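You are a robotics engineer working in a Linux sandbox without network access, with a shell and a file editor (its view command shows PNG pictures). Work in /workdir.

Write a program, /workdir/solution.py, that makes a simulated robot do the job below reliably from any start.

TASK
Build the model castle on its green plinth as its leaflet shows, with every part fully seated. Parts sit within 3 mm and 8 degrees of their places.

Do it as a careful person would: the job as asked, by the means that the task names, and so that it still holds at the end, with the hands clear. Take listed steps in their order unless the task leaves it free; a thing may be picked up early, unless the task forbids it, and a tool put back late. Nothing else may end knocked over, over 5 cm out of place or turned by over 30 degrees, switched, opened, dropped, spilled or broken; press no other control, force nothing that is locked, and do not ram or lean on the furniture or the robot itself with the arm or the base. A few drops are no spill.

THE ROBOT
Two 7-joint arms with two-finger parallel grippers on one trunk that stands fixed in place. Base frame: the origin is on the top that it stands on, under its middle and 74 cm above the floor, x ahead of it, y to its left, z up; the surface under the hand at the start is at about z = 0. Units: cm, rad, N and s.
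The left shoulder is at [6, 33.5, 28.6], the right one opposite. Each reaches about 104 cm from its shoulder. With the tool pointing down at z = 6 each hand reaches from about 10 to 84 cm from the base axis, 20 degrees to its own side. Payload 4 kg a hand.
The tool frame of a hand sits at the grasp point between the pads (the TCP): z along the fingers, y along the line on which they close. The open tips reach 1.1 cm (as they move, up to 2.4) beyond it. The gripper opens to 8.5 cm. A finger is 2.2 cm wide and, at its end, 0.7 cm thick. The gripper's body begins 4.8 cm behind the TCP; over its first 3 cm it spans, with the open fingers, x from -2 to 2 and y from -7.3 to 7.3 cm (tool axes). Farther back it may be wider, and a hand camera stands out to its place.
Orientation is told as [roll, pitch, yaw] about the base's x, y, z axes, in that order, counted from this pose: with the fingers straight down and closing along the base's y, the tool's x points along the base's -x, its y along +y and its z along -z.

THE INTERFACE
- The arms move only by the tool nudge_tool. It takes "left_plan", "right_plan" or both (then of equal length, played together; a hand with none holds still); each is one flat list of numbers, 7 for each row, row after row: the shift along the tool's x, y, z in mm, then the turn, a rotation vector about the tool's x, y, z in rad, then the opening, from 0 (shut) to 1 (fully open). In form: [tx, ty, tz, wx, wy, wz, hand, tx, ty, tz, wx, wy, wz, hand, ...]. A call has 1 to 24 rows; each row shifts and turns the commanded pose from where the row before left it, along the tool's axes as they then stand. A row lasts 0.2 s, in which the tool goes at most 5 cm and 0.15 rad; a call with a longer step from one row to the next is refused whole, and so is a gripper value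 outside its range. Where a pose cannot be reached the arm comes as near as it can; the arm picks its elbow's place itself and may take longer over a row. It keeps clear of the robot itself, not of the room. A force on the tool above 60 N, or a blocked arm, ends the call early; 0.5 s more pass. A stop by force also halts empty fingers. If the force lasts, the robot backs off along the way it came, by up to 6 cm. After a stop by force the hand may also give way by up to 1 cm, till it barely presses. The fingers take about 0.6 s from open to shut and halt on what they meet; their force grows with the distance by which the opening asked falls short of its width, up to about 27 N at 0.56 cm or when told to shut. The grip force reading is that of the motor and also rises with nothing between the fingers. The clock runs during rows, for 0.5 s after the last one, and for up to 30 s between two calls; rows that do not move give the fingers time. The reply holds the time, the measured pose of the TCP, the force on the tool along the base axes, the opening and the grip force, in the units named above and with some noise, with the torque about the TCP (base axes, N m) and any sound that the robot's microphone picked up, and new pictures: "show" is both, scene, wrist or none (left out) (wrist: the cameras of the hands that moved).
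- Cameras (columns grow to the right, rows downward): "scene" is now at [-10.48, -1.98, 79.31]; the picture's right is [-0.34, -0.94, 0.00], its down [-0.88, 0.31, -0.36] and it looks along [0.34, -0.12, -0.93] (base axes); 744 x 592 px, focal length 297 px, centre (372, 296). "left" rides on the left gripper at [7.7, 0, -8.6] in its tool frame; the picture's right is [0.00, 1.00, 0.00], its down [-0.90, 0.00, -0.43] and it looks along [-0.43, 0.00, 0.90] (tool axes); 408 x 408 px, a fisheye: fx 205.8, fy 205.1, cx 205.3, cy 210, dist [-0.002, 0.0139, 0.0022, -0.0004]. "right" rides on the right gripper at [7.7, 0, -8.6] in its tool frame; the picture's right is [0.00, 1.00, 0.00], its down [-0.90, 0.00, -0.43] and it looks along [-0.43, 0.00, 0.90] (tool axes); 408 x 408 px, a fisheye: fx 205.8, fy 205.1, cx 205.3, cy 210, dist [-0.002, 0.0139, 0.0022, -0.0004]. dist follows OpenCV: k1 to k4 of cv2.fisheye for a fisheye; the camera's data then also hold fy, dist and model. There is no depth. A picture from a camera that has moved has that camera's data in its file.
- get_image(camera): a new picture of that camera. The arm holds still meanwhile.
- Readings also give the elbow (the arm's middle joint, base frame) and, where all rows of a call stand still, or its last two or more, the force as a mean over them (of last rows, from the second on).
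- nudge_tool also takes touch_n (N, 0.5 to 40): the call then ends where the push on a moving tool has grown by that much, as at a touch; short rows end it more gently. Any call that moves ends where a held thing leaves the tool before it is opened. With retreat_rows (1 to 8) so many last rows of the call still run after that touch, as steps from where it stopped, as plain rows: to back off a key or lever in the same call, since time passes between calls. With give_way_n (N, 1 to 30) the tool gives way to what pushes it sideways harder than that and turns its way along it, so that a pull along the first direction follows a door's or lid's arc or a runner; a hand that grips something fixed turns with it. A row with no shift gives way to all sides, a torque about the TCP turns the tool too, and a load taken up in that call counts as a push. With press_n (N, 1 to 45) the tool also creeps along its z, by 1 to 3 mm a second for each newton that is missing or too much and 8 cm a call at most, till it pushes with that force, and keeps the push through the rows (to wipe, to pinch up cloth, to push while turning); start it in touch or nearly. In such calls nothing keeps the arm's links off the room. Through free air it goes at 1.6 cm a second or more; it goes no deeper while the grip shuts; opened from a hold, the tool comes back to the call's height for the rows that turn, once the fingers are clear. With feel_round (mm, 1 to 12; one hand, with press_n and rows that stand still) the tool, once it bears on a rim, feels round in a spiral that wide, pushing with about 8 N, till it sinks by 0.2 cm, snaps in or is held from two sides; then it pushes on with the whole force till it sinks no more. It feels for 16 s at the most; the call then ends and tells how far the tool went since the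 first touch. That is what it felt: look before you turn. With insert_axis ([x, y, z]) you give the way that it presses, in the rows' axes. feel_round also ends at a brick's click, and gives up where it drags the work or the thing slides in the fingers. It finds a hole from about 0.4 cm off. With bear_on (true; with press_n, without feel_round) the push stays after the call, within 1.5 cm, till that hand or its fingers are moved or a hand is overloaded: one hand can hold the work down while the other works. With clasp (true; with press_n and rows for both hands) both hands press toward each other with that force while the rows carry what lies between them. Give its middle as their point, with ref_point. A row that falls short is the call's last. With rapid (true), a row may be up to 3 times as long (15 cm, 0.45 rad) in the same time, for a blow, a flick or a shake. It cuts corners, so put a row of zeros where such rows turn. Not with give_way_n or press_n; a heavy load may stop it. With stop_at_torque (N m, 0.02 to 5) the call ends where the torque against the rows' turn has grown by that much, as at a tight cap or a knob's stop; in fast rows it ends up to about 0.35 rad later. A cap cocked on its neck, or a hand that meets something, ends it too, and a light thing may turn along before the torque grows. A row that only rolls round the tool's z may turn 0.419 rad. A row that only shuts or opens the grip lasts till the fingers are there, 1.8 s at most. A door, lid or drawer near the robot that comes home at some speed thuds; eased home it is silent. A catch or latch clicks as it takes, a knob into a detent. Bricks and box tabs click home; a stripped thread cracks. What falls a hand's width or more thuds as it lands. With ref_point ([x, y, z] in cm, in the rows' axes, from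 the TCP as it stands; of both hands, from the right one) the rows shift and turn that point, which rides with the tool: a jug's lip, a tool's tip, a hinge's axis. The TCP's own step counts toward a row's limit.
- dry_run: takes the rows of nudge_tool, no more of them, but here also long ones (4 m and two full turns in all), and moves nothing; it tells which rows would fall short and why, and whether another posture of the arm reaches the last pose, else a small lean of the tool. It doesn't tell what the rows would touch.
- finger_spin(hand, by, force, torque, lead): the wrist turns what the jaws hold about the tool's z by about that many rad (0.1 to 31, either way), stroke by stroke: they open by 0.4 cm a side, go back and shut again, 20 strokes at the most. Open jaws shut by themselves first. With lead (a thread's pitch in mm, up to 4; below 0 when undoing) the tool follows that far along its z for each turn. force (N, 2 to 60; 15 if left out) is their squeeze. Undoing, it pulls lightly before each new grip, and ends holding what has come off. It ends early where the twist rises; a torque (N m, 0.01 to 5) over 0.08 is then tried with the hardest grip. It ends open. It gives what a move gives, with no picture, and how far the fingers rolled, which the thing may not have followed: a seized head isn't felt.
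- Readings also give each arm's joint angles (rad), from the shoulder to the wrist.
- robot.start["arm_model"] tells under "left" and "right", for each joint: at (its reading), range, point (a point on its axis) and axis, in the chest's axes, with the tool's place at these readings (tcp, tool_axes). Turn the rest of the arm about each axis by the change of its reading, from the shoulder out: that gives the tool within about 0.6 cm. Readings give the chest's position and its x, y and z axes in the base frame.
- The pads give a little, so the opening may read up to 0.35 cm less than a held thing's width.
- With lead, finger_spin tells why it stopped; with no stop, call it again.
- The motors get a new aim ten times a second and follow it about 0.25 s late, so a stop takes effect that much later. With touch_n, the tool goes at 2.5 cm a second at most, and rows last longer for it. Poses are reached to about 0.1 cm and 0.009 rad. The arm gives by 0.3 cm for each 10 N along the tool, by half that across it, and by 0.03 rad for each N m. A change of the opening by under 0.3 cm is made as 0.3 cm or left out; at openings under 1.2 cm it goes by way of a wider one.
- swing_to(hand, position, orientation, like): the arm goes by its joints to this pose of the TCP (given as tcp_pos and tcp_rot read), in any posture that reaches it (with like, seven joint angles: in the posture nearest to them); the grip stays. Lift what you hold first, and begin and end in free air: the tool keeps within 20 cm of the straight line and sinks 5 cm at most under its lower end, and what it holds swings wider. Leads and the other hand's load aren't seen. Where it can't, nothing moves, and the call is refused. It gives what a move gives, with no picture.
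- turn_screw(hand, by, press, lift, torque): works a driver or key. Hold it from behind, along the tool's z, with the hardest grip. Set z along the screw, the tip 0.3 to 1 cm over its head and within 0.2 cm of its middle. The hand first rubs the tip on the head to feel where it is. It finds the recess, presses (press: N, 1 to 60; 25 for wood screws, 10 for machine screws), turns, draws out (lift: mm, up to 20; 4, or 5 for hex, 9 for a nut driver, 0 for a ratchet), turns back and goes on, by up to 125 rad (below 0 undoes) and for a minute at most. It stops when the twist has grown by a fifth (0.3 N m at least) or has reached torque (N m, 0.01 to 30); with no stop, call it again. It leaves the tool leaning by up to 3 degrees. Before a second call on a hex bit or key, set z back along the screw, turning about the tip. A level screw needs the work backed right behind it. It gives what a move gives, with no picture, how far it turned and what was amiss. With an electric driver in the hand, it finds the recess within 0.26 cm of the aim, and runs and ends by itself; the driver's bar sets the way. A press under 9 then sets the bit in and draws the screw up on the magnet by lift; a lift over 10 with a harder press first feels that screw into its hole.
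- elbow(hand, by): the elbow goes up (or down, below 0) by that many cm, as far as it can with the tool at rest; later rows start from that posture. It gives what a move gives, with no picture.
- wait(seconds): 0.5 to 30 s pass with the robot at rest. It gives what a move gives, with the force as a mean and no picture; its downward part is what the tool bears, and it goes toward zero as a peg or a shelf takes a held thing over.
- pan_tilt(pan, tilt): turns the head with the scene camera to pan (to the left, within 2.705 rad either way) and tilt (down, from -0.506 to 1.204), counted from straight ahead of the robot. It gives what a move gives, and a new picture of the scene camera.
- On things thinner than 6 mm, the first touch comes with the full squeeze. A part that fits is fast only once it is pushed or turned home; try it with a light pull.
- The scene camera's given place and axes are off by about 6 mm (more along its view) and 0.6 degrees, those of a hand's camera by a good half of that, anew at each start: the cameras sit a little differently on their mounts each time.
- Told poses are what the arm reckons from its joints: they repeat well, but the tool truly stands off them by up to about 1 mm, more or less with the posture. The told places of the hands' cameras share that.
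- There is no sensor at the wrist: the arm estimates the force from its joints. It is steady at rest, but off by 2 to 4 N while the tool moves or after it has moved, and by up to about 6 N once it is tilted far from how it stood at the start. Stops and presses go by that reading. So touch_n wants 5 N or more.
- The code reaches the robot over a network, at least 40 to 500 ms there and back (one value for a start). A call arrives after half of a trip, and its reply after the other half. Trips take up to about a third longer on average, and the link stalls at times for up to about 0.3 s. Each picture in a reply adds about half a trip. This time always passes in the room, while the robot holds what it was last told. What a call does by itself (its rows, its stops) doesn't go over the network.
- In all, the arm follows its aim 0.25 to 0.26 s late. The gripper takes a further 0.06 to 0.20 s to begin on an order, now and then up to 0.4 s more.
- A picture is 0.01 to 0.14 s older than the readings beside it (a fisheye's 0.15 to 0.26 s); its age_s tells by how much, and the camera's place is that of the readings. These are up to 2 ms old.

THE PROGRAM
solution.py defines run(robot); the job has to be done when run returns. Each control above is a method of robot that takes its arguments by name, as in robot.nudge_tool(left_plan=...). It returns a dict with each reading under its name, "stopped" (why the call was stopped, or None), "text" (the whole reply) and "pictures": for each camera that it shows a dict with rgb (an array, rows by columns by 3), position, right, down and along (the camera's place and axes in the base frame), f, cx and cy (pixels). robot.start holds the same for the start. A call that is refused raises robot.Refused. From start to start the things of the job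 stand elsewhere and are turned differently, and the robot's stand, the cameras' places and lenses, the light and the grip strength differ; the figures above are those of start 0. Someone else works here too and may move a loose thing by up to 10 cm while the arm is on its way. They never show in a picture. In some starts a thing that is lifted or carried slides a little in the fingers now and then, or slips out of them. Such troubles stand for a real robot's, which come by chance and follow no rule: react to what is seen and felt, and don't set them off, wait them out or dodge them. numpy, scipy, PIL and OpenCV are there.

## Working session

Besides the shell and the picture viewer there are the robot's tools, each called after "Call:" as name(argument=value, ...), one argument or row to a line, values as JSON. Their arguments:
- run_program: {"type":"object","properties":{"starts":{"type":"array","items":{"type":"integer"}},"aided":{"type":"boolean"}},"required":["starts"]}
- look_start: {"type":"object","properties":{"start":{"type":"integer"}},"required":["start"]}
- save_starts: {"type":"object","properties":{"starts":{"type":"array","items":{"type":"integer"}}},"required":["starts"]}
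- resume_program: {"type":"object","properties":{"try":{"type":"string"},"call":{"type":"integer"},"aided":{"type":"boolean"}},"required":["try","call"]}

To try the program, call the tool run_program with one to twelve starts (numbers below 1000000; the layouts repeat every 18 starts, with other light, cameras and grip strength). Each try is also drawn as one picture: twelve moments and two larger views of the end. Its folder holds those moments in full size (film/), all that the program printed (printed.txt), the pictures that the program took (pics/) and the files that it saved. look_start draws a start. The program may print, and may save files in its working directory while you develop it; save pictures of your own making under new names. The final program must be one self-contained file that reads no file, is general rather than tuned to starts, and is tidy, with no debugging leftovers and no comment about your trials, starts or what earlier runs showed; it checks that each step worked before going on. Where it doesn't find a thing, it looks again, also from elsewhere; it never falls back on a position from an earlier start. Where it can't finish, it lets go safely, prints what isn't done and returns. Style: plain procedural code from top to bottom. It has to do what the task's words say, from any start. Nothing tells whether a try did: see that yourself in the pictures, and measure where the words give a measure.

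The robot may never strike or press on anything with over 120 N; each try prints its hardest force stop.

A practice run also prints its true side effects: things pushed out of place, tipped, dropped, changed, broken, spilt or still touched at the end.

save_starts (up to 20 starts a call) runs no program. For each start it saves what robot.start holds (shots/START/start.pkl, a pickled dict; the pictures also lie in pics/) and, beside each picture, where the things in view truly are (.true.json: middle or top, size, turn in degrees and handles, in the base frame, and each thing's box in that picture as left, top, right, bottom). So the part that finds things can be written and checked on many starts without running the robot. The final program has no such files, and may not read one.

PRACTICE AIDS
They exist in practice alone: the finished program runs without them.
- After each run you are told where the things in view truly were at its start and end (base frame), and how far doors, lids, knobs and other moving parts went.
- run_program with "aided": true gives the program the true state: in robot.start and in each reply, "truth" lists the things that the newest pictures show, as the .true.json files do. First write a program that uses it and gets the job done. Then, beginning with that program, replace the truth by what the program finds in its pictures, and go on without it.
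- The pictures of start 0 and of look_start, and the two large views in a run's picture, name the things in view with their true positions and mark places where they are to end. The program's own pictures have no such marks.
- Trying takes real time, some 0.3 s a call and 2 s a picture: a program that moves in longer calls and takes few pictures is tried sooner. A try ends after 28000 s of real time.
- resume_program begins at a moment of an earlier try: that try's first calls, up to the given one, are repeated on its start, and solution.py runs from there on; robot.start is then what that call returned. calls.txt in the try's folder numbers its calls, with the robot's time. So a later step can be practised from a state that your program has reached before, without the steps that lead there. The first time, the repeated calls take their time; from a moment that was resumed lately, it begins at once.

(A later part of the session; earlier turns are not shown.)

Call:
run_program(
  starts=[57,75,93,45,43,46],
  aided=true,
)

```text
start 57: the program ran to its end; ended at 370 s after 190 calls; force stops 0; side effects: none; picture: runs/025_start57/film.png
truly, at the start (base frame, cm): long castle wall middle [51.4, -15.2, 0.6], turned -90.0 degrees; short castle wall middle [16.5, -4.2, 2.3], turned 103.0 degrees; short castle wall middle [33.9, -39.7, 0.6], turned -6.0 degrees; castle gate middle [41.0, 23.0, 4.2], turned -90.0 degrees; portcullis middle [32.5, -18.5, 4.6], turned -90.0 degrees; gatehouse top middle [50.6, 39.5, 1.3], turned 105.0 degrees; grey tower foot middle [40.8, 40.7, 2.8], turned -124.0 degrees; white turret middle [15.9, 29.0, 2.7], turned 23.0 degrees; blue turret roof middle [20.8, 39.1, 3.0], turned -54.0 degrees; grey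 tower foot middle [45.3, 10.3, 3.1], turned -105.0 degrees; white turret middle [18.4, 10.3, 3.1], turned -17.0 degrees; blue turret roof middle [31.5, 35.3, 3.0], turned -90.0 degrees; castle keep middle [23.4, -43.2, 2.0], turned 7.0 degrees; keep battlement middle [49.6, -31.2, 2.1], turned -157.0 degrees; red flag middle [41.5, -33.5, 3.5], turned -90.0 degrees; castle leaflet middle [63.4, 1.2, 13.3], turned -89.0 degrees
truly, at the end (base frame, cm): long castle wall middle [51.6, -15.0, 0.6], turned -88.0 degrees; short castle wall middle [16.5, -4.2, 2.3], turned 103.0 degrees; short castle wall middle [33.9, -39.7, 0.6], turned -6.0 degrees; castle gate middle [41.0, 23.0, 4.2], turned -90.0 degrees; portcullis middle [32.5, -18.5, 4.6], turned -90.0 degrees; gatehouse top middle [50.6, 39.5, 1.3], turned 105.0 degrees; grey tower foot middle [40.8, 40.7, 2.8], turned -124.0 degrees; white turret middle [15.9, 29.0, 2.7], turned 23.0 degrees; blue turret roof middle [20.8, 39.1, 3.0], turned -54.0 degrees; grey tower foot middle [45.3, 10.3, 3.1], turned -105.0 degrees; white turret middle [18.4, 10.3, 3.1], turned -17.0 degrees; blue turret roof middle [31.5, 35.3, 3.0], turned -90.0 degrees; castle keep middle [23.4, -43.2, 2.0], turned 7.0 degrees; keep battlement middle [49.6, -31.2, 2.1], turned -157.0 degrees
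long wall: the long wall has slipped out of the right hand
long wall: no long wall can be reached
Not done: long wall
built 0 calls 190 real 451

start 75: the program ran to its end; ended at 360 s after 172 calls; force stops 0; side effects: none; picture: runs/025_start75/film.png
truly, at the start (base frame, cm): long castle wall middle [51.4, -15.2, 0.6], turned -90.0 degrees; short castle wall middle [16.5, -4.2, 2.3], turned 103.0 degrees; short castle wall middle [33.9, -39.7, 0.6], turned -6.0 degrees; castle gate middle [41.0, 23.0, 4.2], turned -90.0 degrees; portcullis middle [32.5, -18.5, 4.6], turned -90.0 degrees; gatehouse top middle [50.6, 39.5, 1.3], turned 105.0 degrees; grey tower foot middle [40.8, 40.7, 2.8], turned -124.0 degrees; white turret middle [15.9, 29.0, 2.7], turned 23.0 degrees; blue turret roof middle [20.8, 39.1, 3.0], turned -54.0 degrees; grey tower foot middle [45.3, 10.3, 3.1], turned -105.0 degrees; white turret middle [18.4, 10.3, 3.1], turned -17.0 degrees; blue turret roof middle [31.5, 35.3, 3.0], turned -90.0 degrees; castle keep middle [23.4, -43.2, 2.0], turned 7.0 degrees; keep battlement middle [49.6, -31.2, 2.1], turned -157.0 degrees; red flag middle [41.5, -33.5, 3.5], turned -90.0 degrees; castle plinth middle [30.5, 1.5, 2.0], turned -90.0 degrees
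truly, at the end (base frame, cm): long castle wall middle [35.6, 1.5, 3.9], turned -90.0 degrees; short castle wall middle [16.5, -4.2, 2.3], turned 103.0 degrees; short castle wall middle [33.9, -39.7, 0.6], turned -6.0 degrees; castle gate middle [41.0, 23.0, 4.2], turned -90.0 degrees; portcullis middle [32.5, -18.5, 4.6], turned -90.0 degrees; gatehouse top middle [50.6, 39.5, 1.3], turned 105.0 degrees; grey tower foot middle [40.8, 40.7, 2.8], turned -124.0 degrees; white turret middle [15.9, 29.0, 2.7], turned 23.0 degrees; blue turret roof middle [20.8, 39.1, 3.0], turned -54.0 degrees; grey tower foot middle [45.3, 10.3, 3.1], turned -105.0 degrees; white turret middle [18.4, 10.3, 3.1], turned -17.0 degrees; blue turret roof middle [31.5, 35.3, 3.0], turned -90.0 degrees; castle keep middle [23.4, -43.2, 2.0], turned 7.0 degrees; keep battlement middle [49.6, -31.2, 2.1], turned -157.0 degrees; red flag middle [41.5, -33.5, 3.5], turned -90.0 degrees
The castle is built.
built 1 calls 172 real 433

start 93: the program ran to its end; ended at 326 s after 161 calls; force stops 0; side effects: none; picture: runs/025_start93/film.png
truly, at the start (base frame, cm): long castle wall middle [51.4, -15.2, 0.6], turned -90.0 degrees; short castle wall middle [16.5, -4.2, 2.3], turned 103.0 degrees; short castle wall middle [33.9, -39.7, 0.6], turned -6.0 degrees; castle gate middle [41.0, 23.0, 4.2], turned -90.0 degrees; portcullis middle [32.5, -18.5, 4.6], turned -90.0 degrees; gatehouse top middle [50.7, 39.5, 1.3], turned 105.0 degrees; grey tower foot middle [40.8, 40.7, 2.8], turned -124.0 degrees; white turret middle [15.9, 29.0, 2.7], turned 23.0 degrees; blue turret roof middle [20.8, 39.1, 3.0], turned -54.0 degrees; grey tower foot middle [45.3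, 10.3, 3.1], turned -105.0 degrees; white turret middle [18.4, 10.3, 3.1], turned -17.0 degrees; blue turret roof middle [31.5, 35.3, 3.0], turned -90.0 degrees; castle keep middle [23.3, -43.2, 2.0], turned 7.0 degrees; keep battlement middle [49.6, -31.2, 2.1], turned -157.0 degrees; red flag middle [41.5, -33.6, 3.5], turned -90.0 degrees; castle leaflet middle [63.4, 1.1, 13.3], turned -89.0 degrees
truly, at the end (base frame, cm): long castle wall middle [35.6, 1.4, 3.9], turned -90.0 degrees; short castle wall middle [16.5, -4.2, 2.3], turned 103.0 degrees; short castle wall middle [33.9, -39.7, 0.6], turned -6.0 degrees; castle gate middle [41.0, 23.0, 4.2], turned -90.0 degrees; portcullis middle [32.5, -18.5, 4.6], turned -90.0 degrees; gatehouse top middle [50.7, 39.5, 1.3], turned 105.0 degrees; grey tower foot middle [40.8, 40.7, 2.8], turned -124.0 degrees; white turret middle [15.9, 29.0, 2.7], turned 23.0 degrees; blue turret roof middle [20.8, 39.1, 3.0], turned -54.0 degrees; grey tower foot middle [45.3, 10.3, 3.1], turned -105.0 degrees; white turret middle [18.4, 10.3, 3.1], turned -17.0 degrees; blue turret roof middle [31.5, 35.3, 3.0], turned -90.0 degrees; castle keep middle [23.3, -43.2, 2.0], turned 7.0 degrees; keep battlement middle [49.6, -31.2, 2.1], turned -157.0 degrees; red flag middle [41.5, -33.6, 3.5], turned -90.0 degrees
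The castle is built.
built 1 calls 161 real 423

start 45: the program ran to its end; ended at 6 s after 1 calls; force stops 0; side effects: none; picture: runs/025_start45/film.png
truly, at the start (base frame, cm): long castle wall middle [42.2, 6.9, 3.2], turned 79.0 degrees; short castle wall middle [13.3, -1.2, 3.2], turned -13.0 degrees; short castle wall middle [18.9, -34.6, 0.6], turned -165.0 degrees; castle gate middle [36.0, 28.0, 4.2], turned -90.0 degrees; portcullis middle [27.5, -13.5, 4.6], turned -90.0 degrees; gatehouse top middle [32.9, 43.9, 2.5], turned -15.0 degrees; grey tower foot middle [22.8, 43.5, 3.1], turned -2.0 degrees; white turret middle [17.1, 35.0, 3.1], turned -166.0 degrees; blue turret roof middle [43.4, 33.1, 3.0], turned 133.0 degrees; grey tower foot middle [40.5, 19.3, 3.1], turned 173.0 degrees; white turret middle [13.2, 6.7, 3.1], turned 141.0 degrees; blue turret roof middle [13.1, 43.7, 2.8], turned 154.0 degrees; castle keep middle [14.6, -22.2, 5.0], turned -19.0 degrees; keep battlement middle [45.2, -19.6, 2.0], turned 64.0 degrees; red flag middle [36.5, -28.6, 3.5], turned -90.0 degrees; castle leaflet middle [57.0, 6.4, 13.3], turned -92.0 degrees
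truly, at the end (base frame, cm): long castle wall middle [42.2, 6.9, 3.2], turned 79.0 degrees; short castle wall middle [13.3, -1.2, 3.2], turned -13.0 degrees; short castle wall middle [18.9, -34.6, 0.6], turned -165.0 degrees; castle gate middle [36.0, 28.0, 4.2], turned -90.0 degrees; portcullis middle [27.5, -13.5, 4.6], turned -90.0 degrees; gatehouse top middle [32.9, 43.9, 2.5], turned -15.0 degrees; grey tower foot middle [22.8, 43.5, 3.1], turned -2.0 degrees; white turret middle [17.1, 35.0, 3.1], turned -166.0 degrees; blue turret roof middle [43.4, 33.1, 3.0], turned 133.0 degrees; grey tower foot middle [40.5, 19.3, 3.1], turned 173.0 degrees; white turret middle [13.2, 6.7, 3.1], turned 141.0 degrees; blue turret roof middle [13.1, 43.7, 2.8], turned 154.0 degrees; castle keep middle [14.6, -22.2, 5.0], turned -19.0 degrees; keep battlement middle [45.2, -19.6, 2.0], turned 64.0 degrees; red flag middle [36.5, -28.6, 3.5], turned -90.0 degrees; castle leaflet middle [57.0, 6.4, 13.3], turned -92.0 degrees
Nothing is built: the left hand did not get there: no way
built 0 calls 1 real 10

start 43: the program ran to its end; ended at 1748 s after 791 calls; force stops 0; side effects: none; picture: runs/025_start43/film.png
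truly, at the start (base frame, cm): long castle wall middle [36.5, -10.0, 3.2], turned -90.0 degrees; short castle wall middle [15.7, -10.1, 3.2], turned -121.0 degrees; short castle wall middle [19.2, -30.1, 0.6], turned 4.0 degrees; castle gate middle [36.0, 33.0, 4.2], turned -90.0 degrees; portcullis middle [27.5, -8.5, 4.6], turned -90.0 degrees; gatehouse top middle [17.2, 50.5, 2.3], turned 116.0 degrees; grey tower foot middle [10.7, 15.0, 2.6], turned -87.0 degrees; white turret middle [4.4, 6.3, 2.2], turned -135.0 degrees; blue turret roof middle [42.6, 38.6, 3.0], turned -101.0 degrees; grey tower foot middle [27.1, 27.3, 3.1], turned 81.0 degrees; white turret middle [31.8, 47.6, 3.1], turned -48.0 degrees; blue turret roof middle [23.5, 50.6, 2.8], turned 85.0 degrees; castle keep middle [40.2, -32.4, 2.0], turned 176.0 degrees; keep battlement middle [45.5, -19.5, 2.0], turned -152.0 degrees; red flag middle [36.5, -23.5, 3.5], turned -90.0 degrees; castle leaflet middle [57.2, 7.9, 13.3], turned -87.0 degrees
truly, at the end (base frame, cm): long castle wall middle [39.5, -10.0, 1.5], turned -90.0 degrees; short castle wall middle [15.7, -10.1, 3.2], turned -121.0 degrees; short castle wall middle [19.2, -30.1, 0.6], turned 4.0 degrees; castle gate middle [21.9, 11.5, 4.9], turned -90.0 degrees; portcullis middle [29.9, -7.9, 1.8], turned -175.0 degrees; gatehouse top middle [17.2, 50.5, 2.3], turned 116.0 degrees; grey tower foot middle [10.7, 15.0, 2.6], turned -87.0 degrees; white turret middle [4.4, 6.3, 2.2], turned -135.0 degrees; blue turret roof middle [42.6, 38.6, 3.0], turned -101.0 degrees; grey tower foot middle [27.1, 27.3, 3.1], turned 81.0 degrees; white turret middle [31.8, 47.6, 3.1], turned -48.0 degrees; blue turret roof middle [23.6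, 50.6, 2.8], turned 85.0 degrees; castle keep middle [40.2, -32.4, 2.0], turned 176.0 degrees; keep battlement middle [45.5, -19.5, 2.0], turned -152.0 degrees; red flag middle [36.5, -23.6, 3.5], turned -90.0 degrees
portcullis: the left hand did not get hold of the portcullis
portcullis: the right hand did not get hold of the portcullis
portcullis: the portcullis does not go in
the portcullis is not in its seat
portcullis: the portcullis has slid in the right hand
portcullis: the right hand did not get hold of the portcullis
portcullis: the portcullis has slipped out of the right hand
portcullis: the portcullis does not go in
portcullis: the portcullis has slipped out of the right hand
portcullis: the portcullis has slipped out of the left hand
portcullis: the right hand did not get hold of the portcullis
portcullis: no portcullis can be reached
Not done: portcullis
built 1 calls 791 real 2002

start 46: the program ran to its end; ended at 668 s after 304 calls; force stops 0; side effects: none; picture: runs/025_start46/film.png
truly, at the start (base frame, cm): long castle wall middle [45.0, -17.4, 3.2], turned -84.0 degrees; short castle wall middle [27.4, -36.5, 3.2], turned 157.0 degrees; short castle wall middle [18.6, -12.8, 3.2], turned 123.0 degrees; castle gate middle [41.0, 13.0, 4.2], turned -90.0 degrees; portcullis middle [32.5, -28.5, 4.6], turned -90.0 degrees; gatehouse top middle [51.8, 13.4, 1.3], turned -90.0 degrees; grey tower foot middle [16.0, 29.6, 2.6], turned -65.0 degrees; white turret middle [50.3, 24.5, 2.8], turned 56.0 degrees; blue turret roof middle [20.5, 22.1, 3.0], turned -4.0 degrees; grey tower foot middle [34.2, 7.2, 3.1], turned -172.0 degrees; white turret middle [18.4, 12.3, 3.1], turned -2.0 degrees; blue turret roof middle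 [16.9, -0.5, 2.8], turned 27.0 degrees; castle keep middle [12.4, -40.2, 2.0], turned -150.0 degrees; keep battlement middle [35.9, -36.2, 2.3], turned 151.0 degrees; red flag middle [41.5, -43.5, 3.5], turned -90.0 degrees; castle leaflet middle [62.9, -12.8, 13.3], turned -92.0 degrees
truly, at the end (base frame, cm): long castle wall middle [45.0, -17.4, 3.2], turned -84.0 degrees; short castle wall middle [27.4, -36.5, 3.2], turned 157.0 degrees; short castle wall middle [18.6, -12.8, 3.2], turned 123.0 degrees; castle gate middle [41.0, 13.0, 4.2], turned -90.0 degrees; portcullis middle [32.5, -28.5, 4.6], turned -90.0 degrees; gatehouse top middle [51.8, 13.4, 1.3], turned -90.0 degrees; grey tower foot middle [16.0, 29.6, 2.6], turned -65.0 degrees; white turret middle [50.3, 24.5, 2.8], turned 56.0 degrees; blue turret roof middle [20.5, 22.1, 3.0], turned -4.0 degrees; grey tower foot middle [34.2, 7.2, 3.1], turned -172.0 degrees; white turret middle [18.4, 12.3, 3.1], turned -2.0 degrees; blue turret roof middle [16.9, -0.5, 2.8], turned 27.0 degrees; castle keep middle [31.8, -8.4, 5.7], turned 90.0 degrees; keep battlement middle [31.8, -8.4, 10.4], turned 0.0 degrees; red flag middle [41.2, 1.4, 1.1], turned -18.0 degrees
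flag: the flag has slipped out of the right hand
flag: the right hand did not get there: no way
flag: the flag has slipped out of the right hand
flag: no flag can be reached
Not done: flag
built 2 calls 304 real 750
```

```bash
cd /workdir; for s in 57 75 93; do grep -v "elbow\|swing\|recheck\|hold \|on seat\|plinth\|stock\|STEP\|seat \|touch" runs/025_start$s/dbg.txt | cut -c1-140 | head -13; echo; done; grep -v "elbow\|swing\|recheck\|hold \|on seat\|plinth\|stock\|STEP\|seat \|touch" runs/025_start46/dbg.txt | cut -c1-150 | sed -n '11,42p'
```

```text
 124  317 | inspected long wall 3 0.69 0.49 [-0.03 0.06 0.06] T[-0.03 0.05 0.00] yaw-0 tilt 90/90
 124  319 | pick right hand over 4.60 1.21 0.15 1.57 0.00
 127  325 | before grip 0.63 0.76 [-0.031 -0.021 0.002] T[-0.06 0.03 0.00] yaw-0 tilt 90/90 <ov1>
 130  331 | ground [0.00 0.05 0.14] (-0.50 1.40 -2.00) True
 132  334 | closed 0.05 False 4.55 4.60 (0.00 1.70 -1.70)
 133  336 | action hand over
 135  340 | TROUBLE the long wall has slipped out of the right hand
 159  380 | search 1 ((long wall 0.65 [51.52 -14.95 0.49] T[-0.08 0.05 -0.11] yaw+0 tilt 90/90))
 166  398 | inspected long wall 3 0.68 0.48 [-0.02 0.00 0.11] T[-0.10 0.05 0.00] yaw+0 tilt 90/90
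 166  398 | TROUBLE no long wall can be reached
 173  413 | inspected long wall 3 0.70 0.50 [0.005 0.002 -0.000] T[-0.09 0.05 0.00] yaw+0 tilt 90/90
 173  413 | TROUBLE no long wall can be reached
 179  427 | inspected long wall 3 0.70 0.50 [0.007 0.017 0.000] T[-0.09 0.07 0.00] yaw-0 tilt 90/90

 131  329 | inspected long wall 3 0.73 0.53 [0.002 0.019 -0.012] T[-0.06 -0.02 0.00] yaw-0 tilt 90/90
 131  331 | pick right hand over 4.60 1.21 0.15 1.57 0.00
 134  337 | before grip 0.59 0.75 [0.054 -0.007 0.005] T[-0.00 -0.03 0.01] yaw-0 tilt 90/90 <ov1>
 137  342 | ground [0.01 0.01 0.12] (-1.20 -0.60 -1.00) True
 139  345 | closed 0.05 False 4.58 4.60 (0.40 1.50 -2.90)
 140  347 | action hand over
 148  376 | measured 0.14 0.59 0.60 T[-0.00 0.08 0.01] yaw+0 tilt 52/52 T[-0.03 0.11 -0.05] yaw+0 tilt 52/52 <ov2>
 148  376 | offered T[-0.03 0.10 -0.04] yaw+0 tilt 52/52 <ov3>
 151  383 | closed 0.07 False 1.19 1.20 (0.30 -0.10 0.40)
 156  396 | action place
 169  428 | TRIAL {'step': 2} 45 T[-0.04 0.12 0.02] yaw-0 tilt 0/0

 119  318 | inspected long wall 3 0.70 0.49 [0.020 0.048 -0.052] T[0.03 -0.09 0.00] yaw-1 tilt 90/90
 119  320 | pick right hand over 4.60 1.21 0.15 1.57 0.00
 122  325 | before grip 0.59 0.73 [-0.009 -0.034 0.001] T[0.03 -0.13 0.00] yaw-1 tilt 90/90 <ov1>
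 125  331 | ground [0.04 -0.01 0.15] (-2.20 -1.40 0.30) True
 127  335 | closed 0.10 False 4.59 4.60 (0.00 -3.60 1.90)
 128  338 | action hand over
 136  365 | measured 0.05 0.58 0.58 T[0.03 0.04 -0.03] yaw+0 tilt 52/52 T[0.05 0.08 -0.05] yaw+0 tilt 52/52 <ov2>
 136  365 | offered T[0.04 0.09 -0.06] yaw+0 tilt 51/52 <ov3>
 139  373 | closed 0.08 False 1.20 1.20 (3.80 3.40 0.30)
 144  387 | action place
 157  416 | TRIAL {'step': 2} 44 T[0.13 0.06 -0.04] yaw-0 tilt 0/0

  46  204 | pick right place 4.60 0.24 0.60 0.00 0.00
  50  212 | before grip 0.47 0.62 [-0.013 0.030 0.001] T[0.02 0.04 -0.05] yaw-1 tilt 0/0 <ov7>
  53  217 | closed 0.08 False 4.59 4.60 (2.40 0.20 -0.50)
  54  220 | action place
  58  238 | base 0.47 [0.033 -0.042 0.002]
  61  244 | base 0.36 [0.041 -0.031 0.002]
  74  282 | inspected flag 3 0.81 0.39 [0.04 -0.03 -0.08] T[0.03 0.00 0.04] yaw-1 tilt 2/2
  74  282 | pick right place 0.50 0.23 0.60 0.00 0.04
  77  291 | before grip 0.49 1.36 [-0.00 0.10 -0.00] T[0.02 0.10 0.04] yaw-1 tilt 2/2 <ov11>
  80  295 | closed 0.06 False 0.49 0.50 (0.10 -1.10 0.20)
  81  297 | action place
  82  299 | INJECT drop [8.95 -27.29 10.30]
  84  303 | TROUBLE the flag has slipped out of the right hand
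 107  349 | search 1 ((flag 0.94 [39.09 -37.89 1.32] T[-0.01 0.01 0.02] yaw+2 tilt 66/65))
 114  365 | inspected flag 3 0.95 0.58 [-0.032 0.029 -0.043] T[-0.05 0.04 -0.02] yaw-2 tilt 67/65
 114  366 | pick right place 0.50 0.32 0.60 0.52 0.64
 118  377 | before grip 0.56 1.36 [0.09 -0.14 -0.00] T[0.05 -0.11 -0.02] yaw-2 tilt 67/65 <ov13>
 121  380 | closed 0.02 False 0.49 0.50 (2.30 -0.20 1.40)
 122  382 | action place
 125  389 | base 0.49 [0.04 0.08 -0.00]
 143  410 | base 0.52 [0.04 0.06 -0.00]
 146  417 | pressed 0.19 (-1.60 -2.10 13.00) T[0.13 -0.06 -0.19] yaw+5 tilt 0/2
 169  458 | TRIAL {'step': 14, 'drop': 0.3} 166 T[0.10 0.11 -0.12] yaw+6 tilt 0/4
 176  470 | inspected flag 3 0.89 0.51 [-0.09 -0.08 0.14] T[0.01 0.03 0.02] yaw+2 tilt 2/4
 176  470 | pick right place 0.50 0.23 0.60 0.00 0.04
 179  474 | before grip 0.44 1.17 [0.07 0.06 -0.00] T[0.08 0.09 0.02] yaw+1 tilt 2/4 <ov18>
 182  478 | closed 0.03 False 0.49 0.50 (0.60 -0.90 -0.60)
 183  481 | action place
 185  485 | TROUBLE the right hand did not get there: no way
 185  485 | action place
 187  489 | base 0.41 [0.05 0.07 0.00]
 201  514 | measured 0.08 0.42 0.41 T[0.05 0.15 -0.02] yaw+1 tilt 0/2 T[0.05 0.16 0.04] yaw+1 tilt 1/2 <ov20>
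```

```bash
cd /workdir && grep -v "elbow\|swing\|recheck\|hold \|on seat\|plinth\|stock\|STEP\|seat 4\|action\|pressed" runs/025_start43/dbg.txt | cut -c1-135 | sed -n '6,125p' | awk '!(/touch [2-8]/)'
```

```text
  39  168 | inspected portcullis 3 0.68 0.42 [-0.026 -0.025 -0.041] T[-0.04 0.01 -0.05] yaw+0 tilt 0/0
  39  169 | pick left place 0.40 0.49 0.60 0.00 0.00
  43  175 | before grip 0.44 0.87 [0.044 0.040 0.000] T[0.01 0.05 -0.05] yaw-0 tilt 0/0 <ov5>
  46  179 | closed 0.05 False 0.00 0.40 (-1.10 0.40 1.50)
  71  245 | search 1 ((portcullis 0.60 [27.20 -8.46 4.49] T[-0.00 0.04 -0.01] yaw+0 tilt 5/5))
  80  274 | inspected portcullis 3 0.70 0.45 [0.01 -0.05 -0.07] T[0.01 -0.01 -0.08] yaw-0 tilt 5/5
  80  275 | pick left place 0.40 0.49 0.60 0.00 0.09
  83  280 | before grip 0.47 0.76 [-0.018 0.011 -0.000] T[-0.01 0.00 -0.08] yaw+0 tilt 5/5 <ov7>
  86  284 | closed 0.07 False 0.40 0.40 (1.60 -0.40 1.70)
  89  292 | base 0.50 [0.02 -0.07 0.00]
  92  304 | measured 0.28 0.57 0.56 T[0.04 0.04 -0.12] yaw-0 tilt 0/1 T[0.05 0.08 0.13] yaw-0 tilt 1/1 <ov9>
  95  311 | base 0.48 [0.007 -0.006 0.000]
  98  329 | touch 0 [0.02 0.08 -0.09] (1.50 0.10 0.60) True T[-0.11 -0.01 -0.06] yaw+0 tilt 0/0
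 101  333 | seat 5 1 0.45 0.44 0.02 0.08 0.88 0 T[-0.11 -0.01 -0.06] yaw+0 tilt 0/0 <ov11>
 102  334 | TRIAL {'step': 5, 'slide': [0, 0.8, 0.1]} 96 T[-0.11 -0.01 -0.06] yaw+0 tilt 0/0
 111  353 | inspected portcullis 3 0.56 0.37 [0.15 0.05 -0.07] T[0.04 0.04 -0.13] yaw+0 tilt 1/0
 111  354 | pick right place 0.40 0.60 0.60 0.00 0.02
 114  359 | before grip 0.33 0.86 [-0.048 0.006 0.000] T[-0.01 0.05 -0.13] yaw+1 tilt 1/0 <ov12>
 117  362 | closed 0.03 False 0.00 0.40 (0.50 -0.40 0.20)
 147  413 | search 1 ((portcullis 0.79 [21.90 11.55 5.29] T[-0.10 -0.05 -0.01] yaw+0 tilt 1/0))
 155  430 | inspected portcullis 3 0.76 0.53 [0.15 0.00 -0.01] T[0.05 -0.05 -0.03] yaw-0 tilt 2/0
 155  431 | pick right place 0.40 0.60 0.60 0.00 0.03
 159  437 | before grip 0.41 0.75 [0.07 -0.01 0.00] T[0.12 -0.06 -0.03] yaw-1 tilt 2/0 <ov14>
 162  440 | closed 0.08 False 0.40 0.40 (0.50 0.80 0.90)
 165  446 | base 0.42 [0.007 0.034 0.002]
 168  460 | measured 0.44 0.46 0.42 T[0.08 0.01 0.02] yaw+0 tilt 0/2 T[0.09 0.07 0.31] yaw-1 tilt 2/2 <ov16>
 171  465 | base 0.40 [0.009 0.013 0.000]
 173  469 | touch 0 [-0.05 0.02 6.04] (1.00 0.30 1.20) True T[0.04 -0.06 -6.04] yaw-0 tilt 0/2
 176  474 | base 0.39 [-0.054 0.020 0.000]
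 178  478 | touch 1 [-0.02 0.09 5.99] (0.80 0.50 1.10) True T[-0.04 0.00 -6.04] yaw-0 tilt 0/2
 181  484 | base 0.39 [0.008 0.030 0.001]
 186  494 | base 0.38 [0.000 0.033 0.000]
 191  505 | TROUBLE the portcullis does not go in
 193  508 | base 0.45 [0.007 0.012 0.001]
 196  524 | measured 0.58 0.42 0.38 T[0.15 -0.00 -0.00] yaw+0 tilt 0/3 T[0.09 -0.13 0.36] yaw-1 tilt 3/3 <ov22>
 199  530 | base 0.41 [0.016 0.025 0.001]
 201  535 | touch 0 [0.03 -0.05 6.02] (0.90 0.90 1.00) True T[0.12 0.02 -6.04] yaw-0 tilt 0/3
 204  542 | base 0.37 [0.014 0.025 0.001]
 206  547 | touch 1 [0.06 0.03 5.99] (1.50 0.60 0.40) True T[0.12 0.04 -6.03] yaw-0 tilt 0/4
 209  553 | base 0.37 [-0.043 0.037 0.001]
 214  565 | base 0.34 [0.006 0.021 0.000]
 219  577 | base 0.41 [0.021 0.006 -0.000]
 224  589 | base 0.35 [-0.09 0.02 0.00]
 229  601 | base 0.36 [0.002 -0.025 -0.001]
 234  612 | base 0.38 [-0.001 0.006 -0.000]
 252  671 | seat 5 4 0.27 0.36 0.27 0.32 0.67 0 T[5.80 0.47 3.34] yaw-0 tilt 0/105 <ov31>
 252  671 | UNSEATED 5
 258  683 | inspected portcullis 3 0.65 0.52 [0.04 -0.01 -0.17] T[5.89 0.45 2.91] yaw-0 tilt 2/105
 258  687 | pick right place 0.40 0.99 0.35 0.00 0.04
 264  702 | before grip 0.55 0.58 [-0.07 0.01 -0.00] T[5.81 0.46 2.91] yaw-0 tilt 2/105 <ov32>
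 267  706 | closed 0.07 False 0.00 0.40 (0.60 -0.70 2.10)
 299  774 | search 1 ((portcullis 0.61 [16.05 11.13 1.77] T[-0.05 0.03 -0.13] yaw-0 tilt 105/105))
 309  799 | inspected portcullis 3 0.67 0.44 [0.06 0.01 0.13] T[0.01 0.04 -0.00] yaw-0 tilt 105/105
 309  801 | pick right hand over 4.20 0.49 0.35 1.83 0.01
 312  807 | before grip 0.43 0.84 [-0.039 -0.035 0.000] T[-0.03 0.00 -0.00] yaw-0 tilt 105/105 <ov34>
 315  812 | closed 0.08 False 4.16 4.20 (1.60 0.10 0.90)
 324  837 | measured 0.44 0.52 0.41 T[-0.01 -0.12 0.19] yaw-0 tilt 52/51 T[0.05 0.05 -0.10] yaw+0 tilt 51/51 <ov35>
 324  837 | offered T[0.00 -0.04 0.16] yaw+0 tilt 49/51 <ov36>
 327  844 | closed 0.08 False 0.40 0.40 (3.80 1.80 -1.00)
 332  856 | base 0.53 [-0.005 -0.025 0.002]
 335  869 | measured 0.19 0.54 0.52 T[0.10 0.05 0.06] yaw-0 tilt 0/1 T[-0.01 0.06 0.06] yaw+0 tilt 1/1 <ov38>
 338  874 | base 0.47 [-0.030 -0.013 0.000]
 341  888 | touch 0 [0.07 0.07 0.14] (0.90 0.70 2.30) True T[-0.13 0.04 -0.09] yaw-0 tilt 0/1
 344  892 | seat 5 1 0.48 0.48 0.03 0.07 0.88 0 T[-0.03 0.04 -0.09] yaw-0 tilt 0/0 <ov40>
 345  893 | TRIAL {'step': 5, 'slide': [0.3, 1.6, -0.08]} 242 T[-0.03 0.04 -0.09] yaw-0 tilt 0/0
 353  908 | inspected portcullis 3 0.70 0.48 [0.11 0.04 0.01] T[0.09 0.09 -0.08] yaw+0 tilt 1/0
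 353  909 | pick right place 0.40 0.60 0.60 0.00 0.01
 356  912 | before grip 0.43 0.86 [0.016 0.010 0.000] T[0.10 0.10 -0.08] yaw+1 tilt 1/0 <ov41>
 359  917 | closed 0.08 False 0.35 0.40 (1.20 0.40 0.60)
 359  917 | INJECT slide 0 0.40 0.15
 363  925 | base 0.46 [0.009 -0.011 0.001]
 367  950 | measured 1.27 0.60 0.36 T[-0.03 -0.67 0.43] yaw-0 tilt 0/7 T[-0.06 -0.02 0.16] yaw-1 tilt 8/7 <ov43>
 367  950 | SLID 1.27
 367  950 | TROUBLE the portcullis has slid in the right hand
 369  955 | base 0.44 [-0.020 -0.011 0.001]
 372  976 | measured 0.14 0.55 0.54 T[-0.05 0.05 0.21] yaw-0 tilt 0/1 T[-0.02 -0.03 0.11] yaw-1 tilt 1/1 <ov45>
 375  982 | base 0.43 [0.003 0.005 0.001]
 378  999 | touch 0 [-0.04 0.05 0.25] (1.20 0.80 1.20) True T[-0.02 0.05 -0.09] yaw-1 tilt 0/1
 391 1022 | seat 5 4 0.40 0.41 0.14 0.29 0.78 0 T[-0.04 0.06 -0.07] yaw-1 tilt 0/0 <ov47>
 392 1023 | TRIAL {'step': 5, 'slide': [0, 0.4, 0.15]} 46 T[-0.04 0.06 -0.07] yaw-1 tilt 0/0
 399 1040 | inspected portcullis 3 0.60 0.39 [0.14 -0.02 0.62] T[0.10 0.04 0.55] yaw-1 tilt 0/0
 399 1040 | pick right place 0.40 0.49 0.60 0.00 0.00
 404 1051 | before grip 0.48 0.89 [-0.006 0.036 -0.000] T[0.09 0.07 0.55] yaw-0 tilt 0/0 <ov48>
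 407 1056 | closed 0.12 False 0.19 0.40 (-0.10 0.40 0.70)
 436 1111 | search 1 ((portcullis 0.78 [21.93 11.64 5.26] T[0.03 0.04 -0.04] yaw+1 tilt 2/0))
 444 1132 | inspected portcullis 3 0.75 0.51 [0.16 0.00 -0.02] T[0.19 0.04 -0.06] yaw+1 tilt 4/0
 444 1132 | pick right place 0.40 0.60 0.60 0.00 0.07
 447 1139 | before grip 0.49 0.72 [-0.019 -0.027 -0.000] T[0.17 0.01 -0.06] yaw+0 tilt 4/0 <ov50>
 450 1143 | closed 0.02 False 0.40 0.40 (-0.10 1.20 0.80)
 453 1153 | TROUBLE the portcullis has slipped out of the right hand
 487 1243 | search 1 ((portcullis 0.59 [21.90 11.58 5.90] T[0.00 -0.12 0.60] yaw-1 tilt 2/0))
 495 1271 | inspected portcullis 3 0.57 0.36 [0.01 0.08 0.01] T[0.01 -0.04 0.60] yaw+2 tilt 2/0
 495 1272 | pick right place 0.40 0.49 0.60 0.00 0.03
 498 1281 | before grip 0.34 0.82 [0.08 0.00 0.00] T[0.10 -0.04 0.60] yaw-0 tilt 2/0 <ov52>
 501 1286 | closed 0.03 False 0.16 0.40 (0.70 0.00 0.00)
 535 1360 | search 1 ((portcullis 0.78 [21.64 11.53 5.22] T[-0.36 0.03 -0.08] yaw+1 tilt 5/0))
 541 1375 | inspected portcullis 3 0.79 0.54 [0.046 -0.014 -0.019] T[-0.31 0.02 -0.10] yaw+1 tilt 4/0
 541 1376 | pick left place 0.40 0.60 0.60 0.00 0.07
 546 1385 | before grip 0.50 0.86 [-0.03 0.08 -0.00] T[-0.34 0.10 -0.10] yaw+0 tilt 4/0 <ov54>
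 549 1389 | closed 0.08 False 0.40 0.40 (1.00 0.50 0.50)
 552 1396 | base 0.42 [0.006 -0.033 0.001]
 555 1409 | measured 0.35 0.49 0.45 T[-0.20 0.12 -0.02] yaw+0 tilt 0/4 T[-0.21 0.12 0.26] yaw+0 tilt 2/4 <ov56>
 558 1415 | base 0.46 [0.038 -0.041 0.001]
 560 1419 | touch 0 [0.08 -0.07 5.98] (0.10 0.80 0.70) True T[-0.18 0.16 -6.10] yaw+0 tilt 0/3
 563 1425 | base 0.48 [0.042 -0.045 0.001]
 565 1429 | touch 1 [-0.06 -0.01 6.01] (0.10 1.00 2.10) True T[-0.23 0.05 -6.10] yaw+0 tilt 0/3
 568 1434 | base 0.46 [0.041 -0.033 0.001]
 573 1444 | base 0.46 [0.029 -0.029 0.001]
 578 1456 | TROUBLE the portcullis does not go in
 580 1458 | base 0.51 [0.06 -0.04 0.00]
```

```bash
cd /workdir && ls && wc -l src/*.py && cat scen.json
```

```text
__pycache__
build.py
cache
cam.py
dev.py
devinit.py
devrun.py
devsol.py
e1.py
e2.py
e3.py
e4.py
e5.py
ed.py
exp1.py
fake.py
findtest.py
fitplinth.py
ft1.txt
ft2.txt
kin.py
meas.py
mont.py
mot.py
o1
o2
ov.py
pics
plantest.py
ratestat.py
refpose.py
runs
rv.py
scen.json
seatstat.py
seatstat2.py
shots
slides.py
slips.py
solution.py
src
src_bak6
src_bak7
start0
summ.py
survey_exp.py
sv.py
t1.py
t10.py
t11.py
t12.py
t13.py
t2.py
t3.py
t4.py
t5.py
t6.py
t7.py
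t8.py
t8b.py
t8c.py
t8d.py
t8e.py
t9.py
tr.py
v
    90 src/00_head.py
   184 src/10_shapes.py
   205 src/20_edges.py
   354 src/30_finding.py
   392 src/40_arm.py
   110 src/50_looking.py
   230 src/60_planning.py
   530 src/70_handling.py
   158 src/90_main.py
  2253 total
{"57": {"steps": [2], "trials": [{"step": 2}]}, "75": {"steps": [2], "trials": [{"step": 2}]}, "93": {"steps": [2], "trials": [{"step": 2}]}, "45": {"steps": [3, 13, 14], "trials": [{"step": 14, "slide": [0, 0.8, 0.1]}, {"step": 14, "slide": [0.2, 1.5, -0.08]}, {"step": 14, "slide": [0, 0.4, 0.15]}, {"step": 14, "slide": [-0.2, 0.3, -0.1]}]}, "43": {"steps": [4, 5], "trials": [{"step": 5, "slide": [0, 0.8, 0.1]}, {"step": 5, "slide": [0.3, 1.6, -0.08]}, {"step": 5, "slide": [0, 0.4, 0.15]}, {"step": 5, "drop": 0.5, "via": [20, -14]}, {"step": 5, "drop": 0.3, "via": [-20, -5]}]}, "46": {"steps": [3, 13, 14], "trials": [{"step": 14, "drop": 0.3}, {"step": 14, "drop": 0.1, "via": [16, -16]}, {"step": 14, "drop": 0.2, "via": [-14, 10]}]}}# NOTES (dev only)
```

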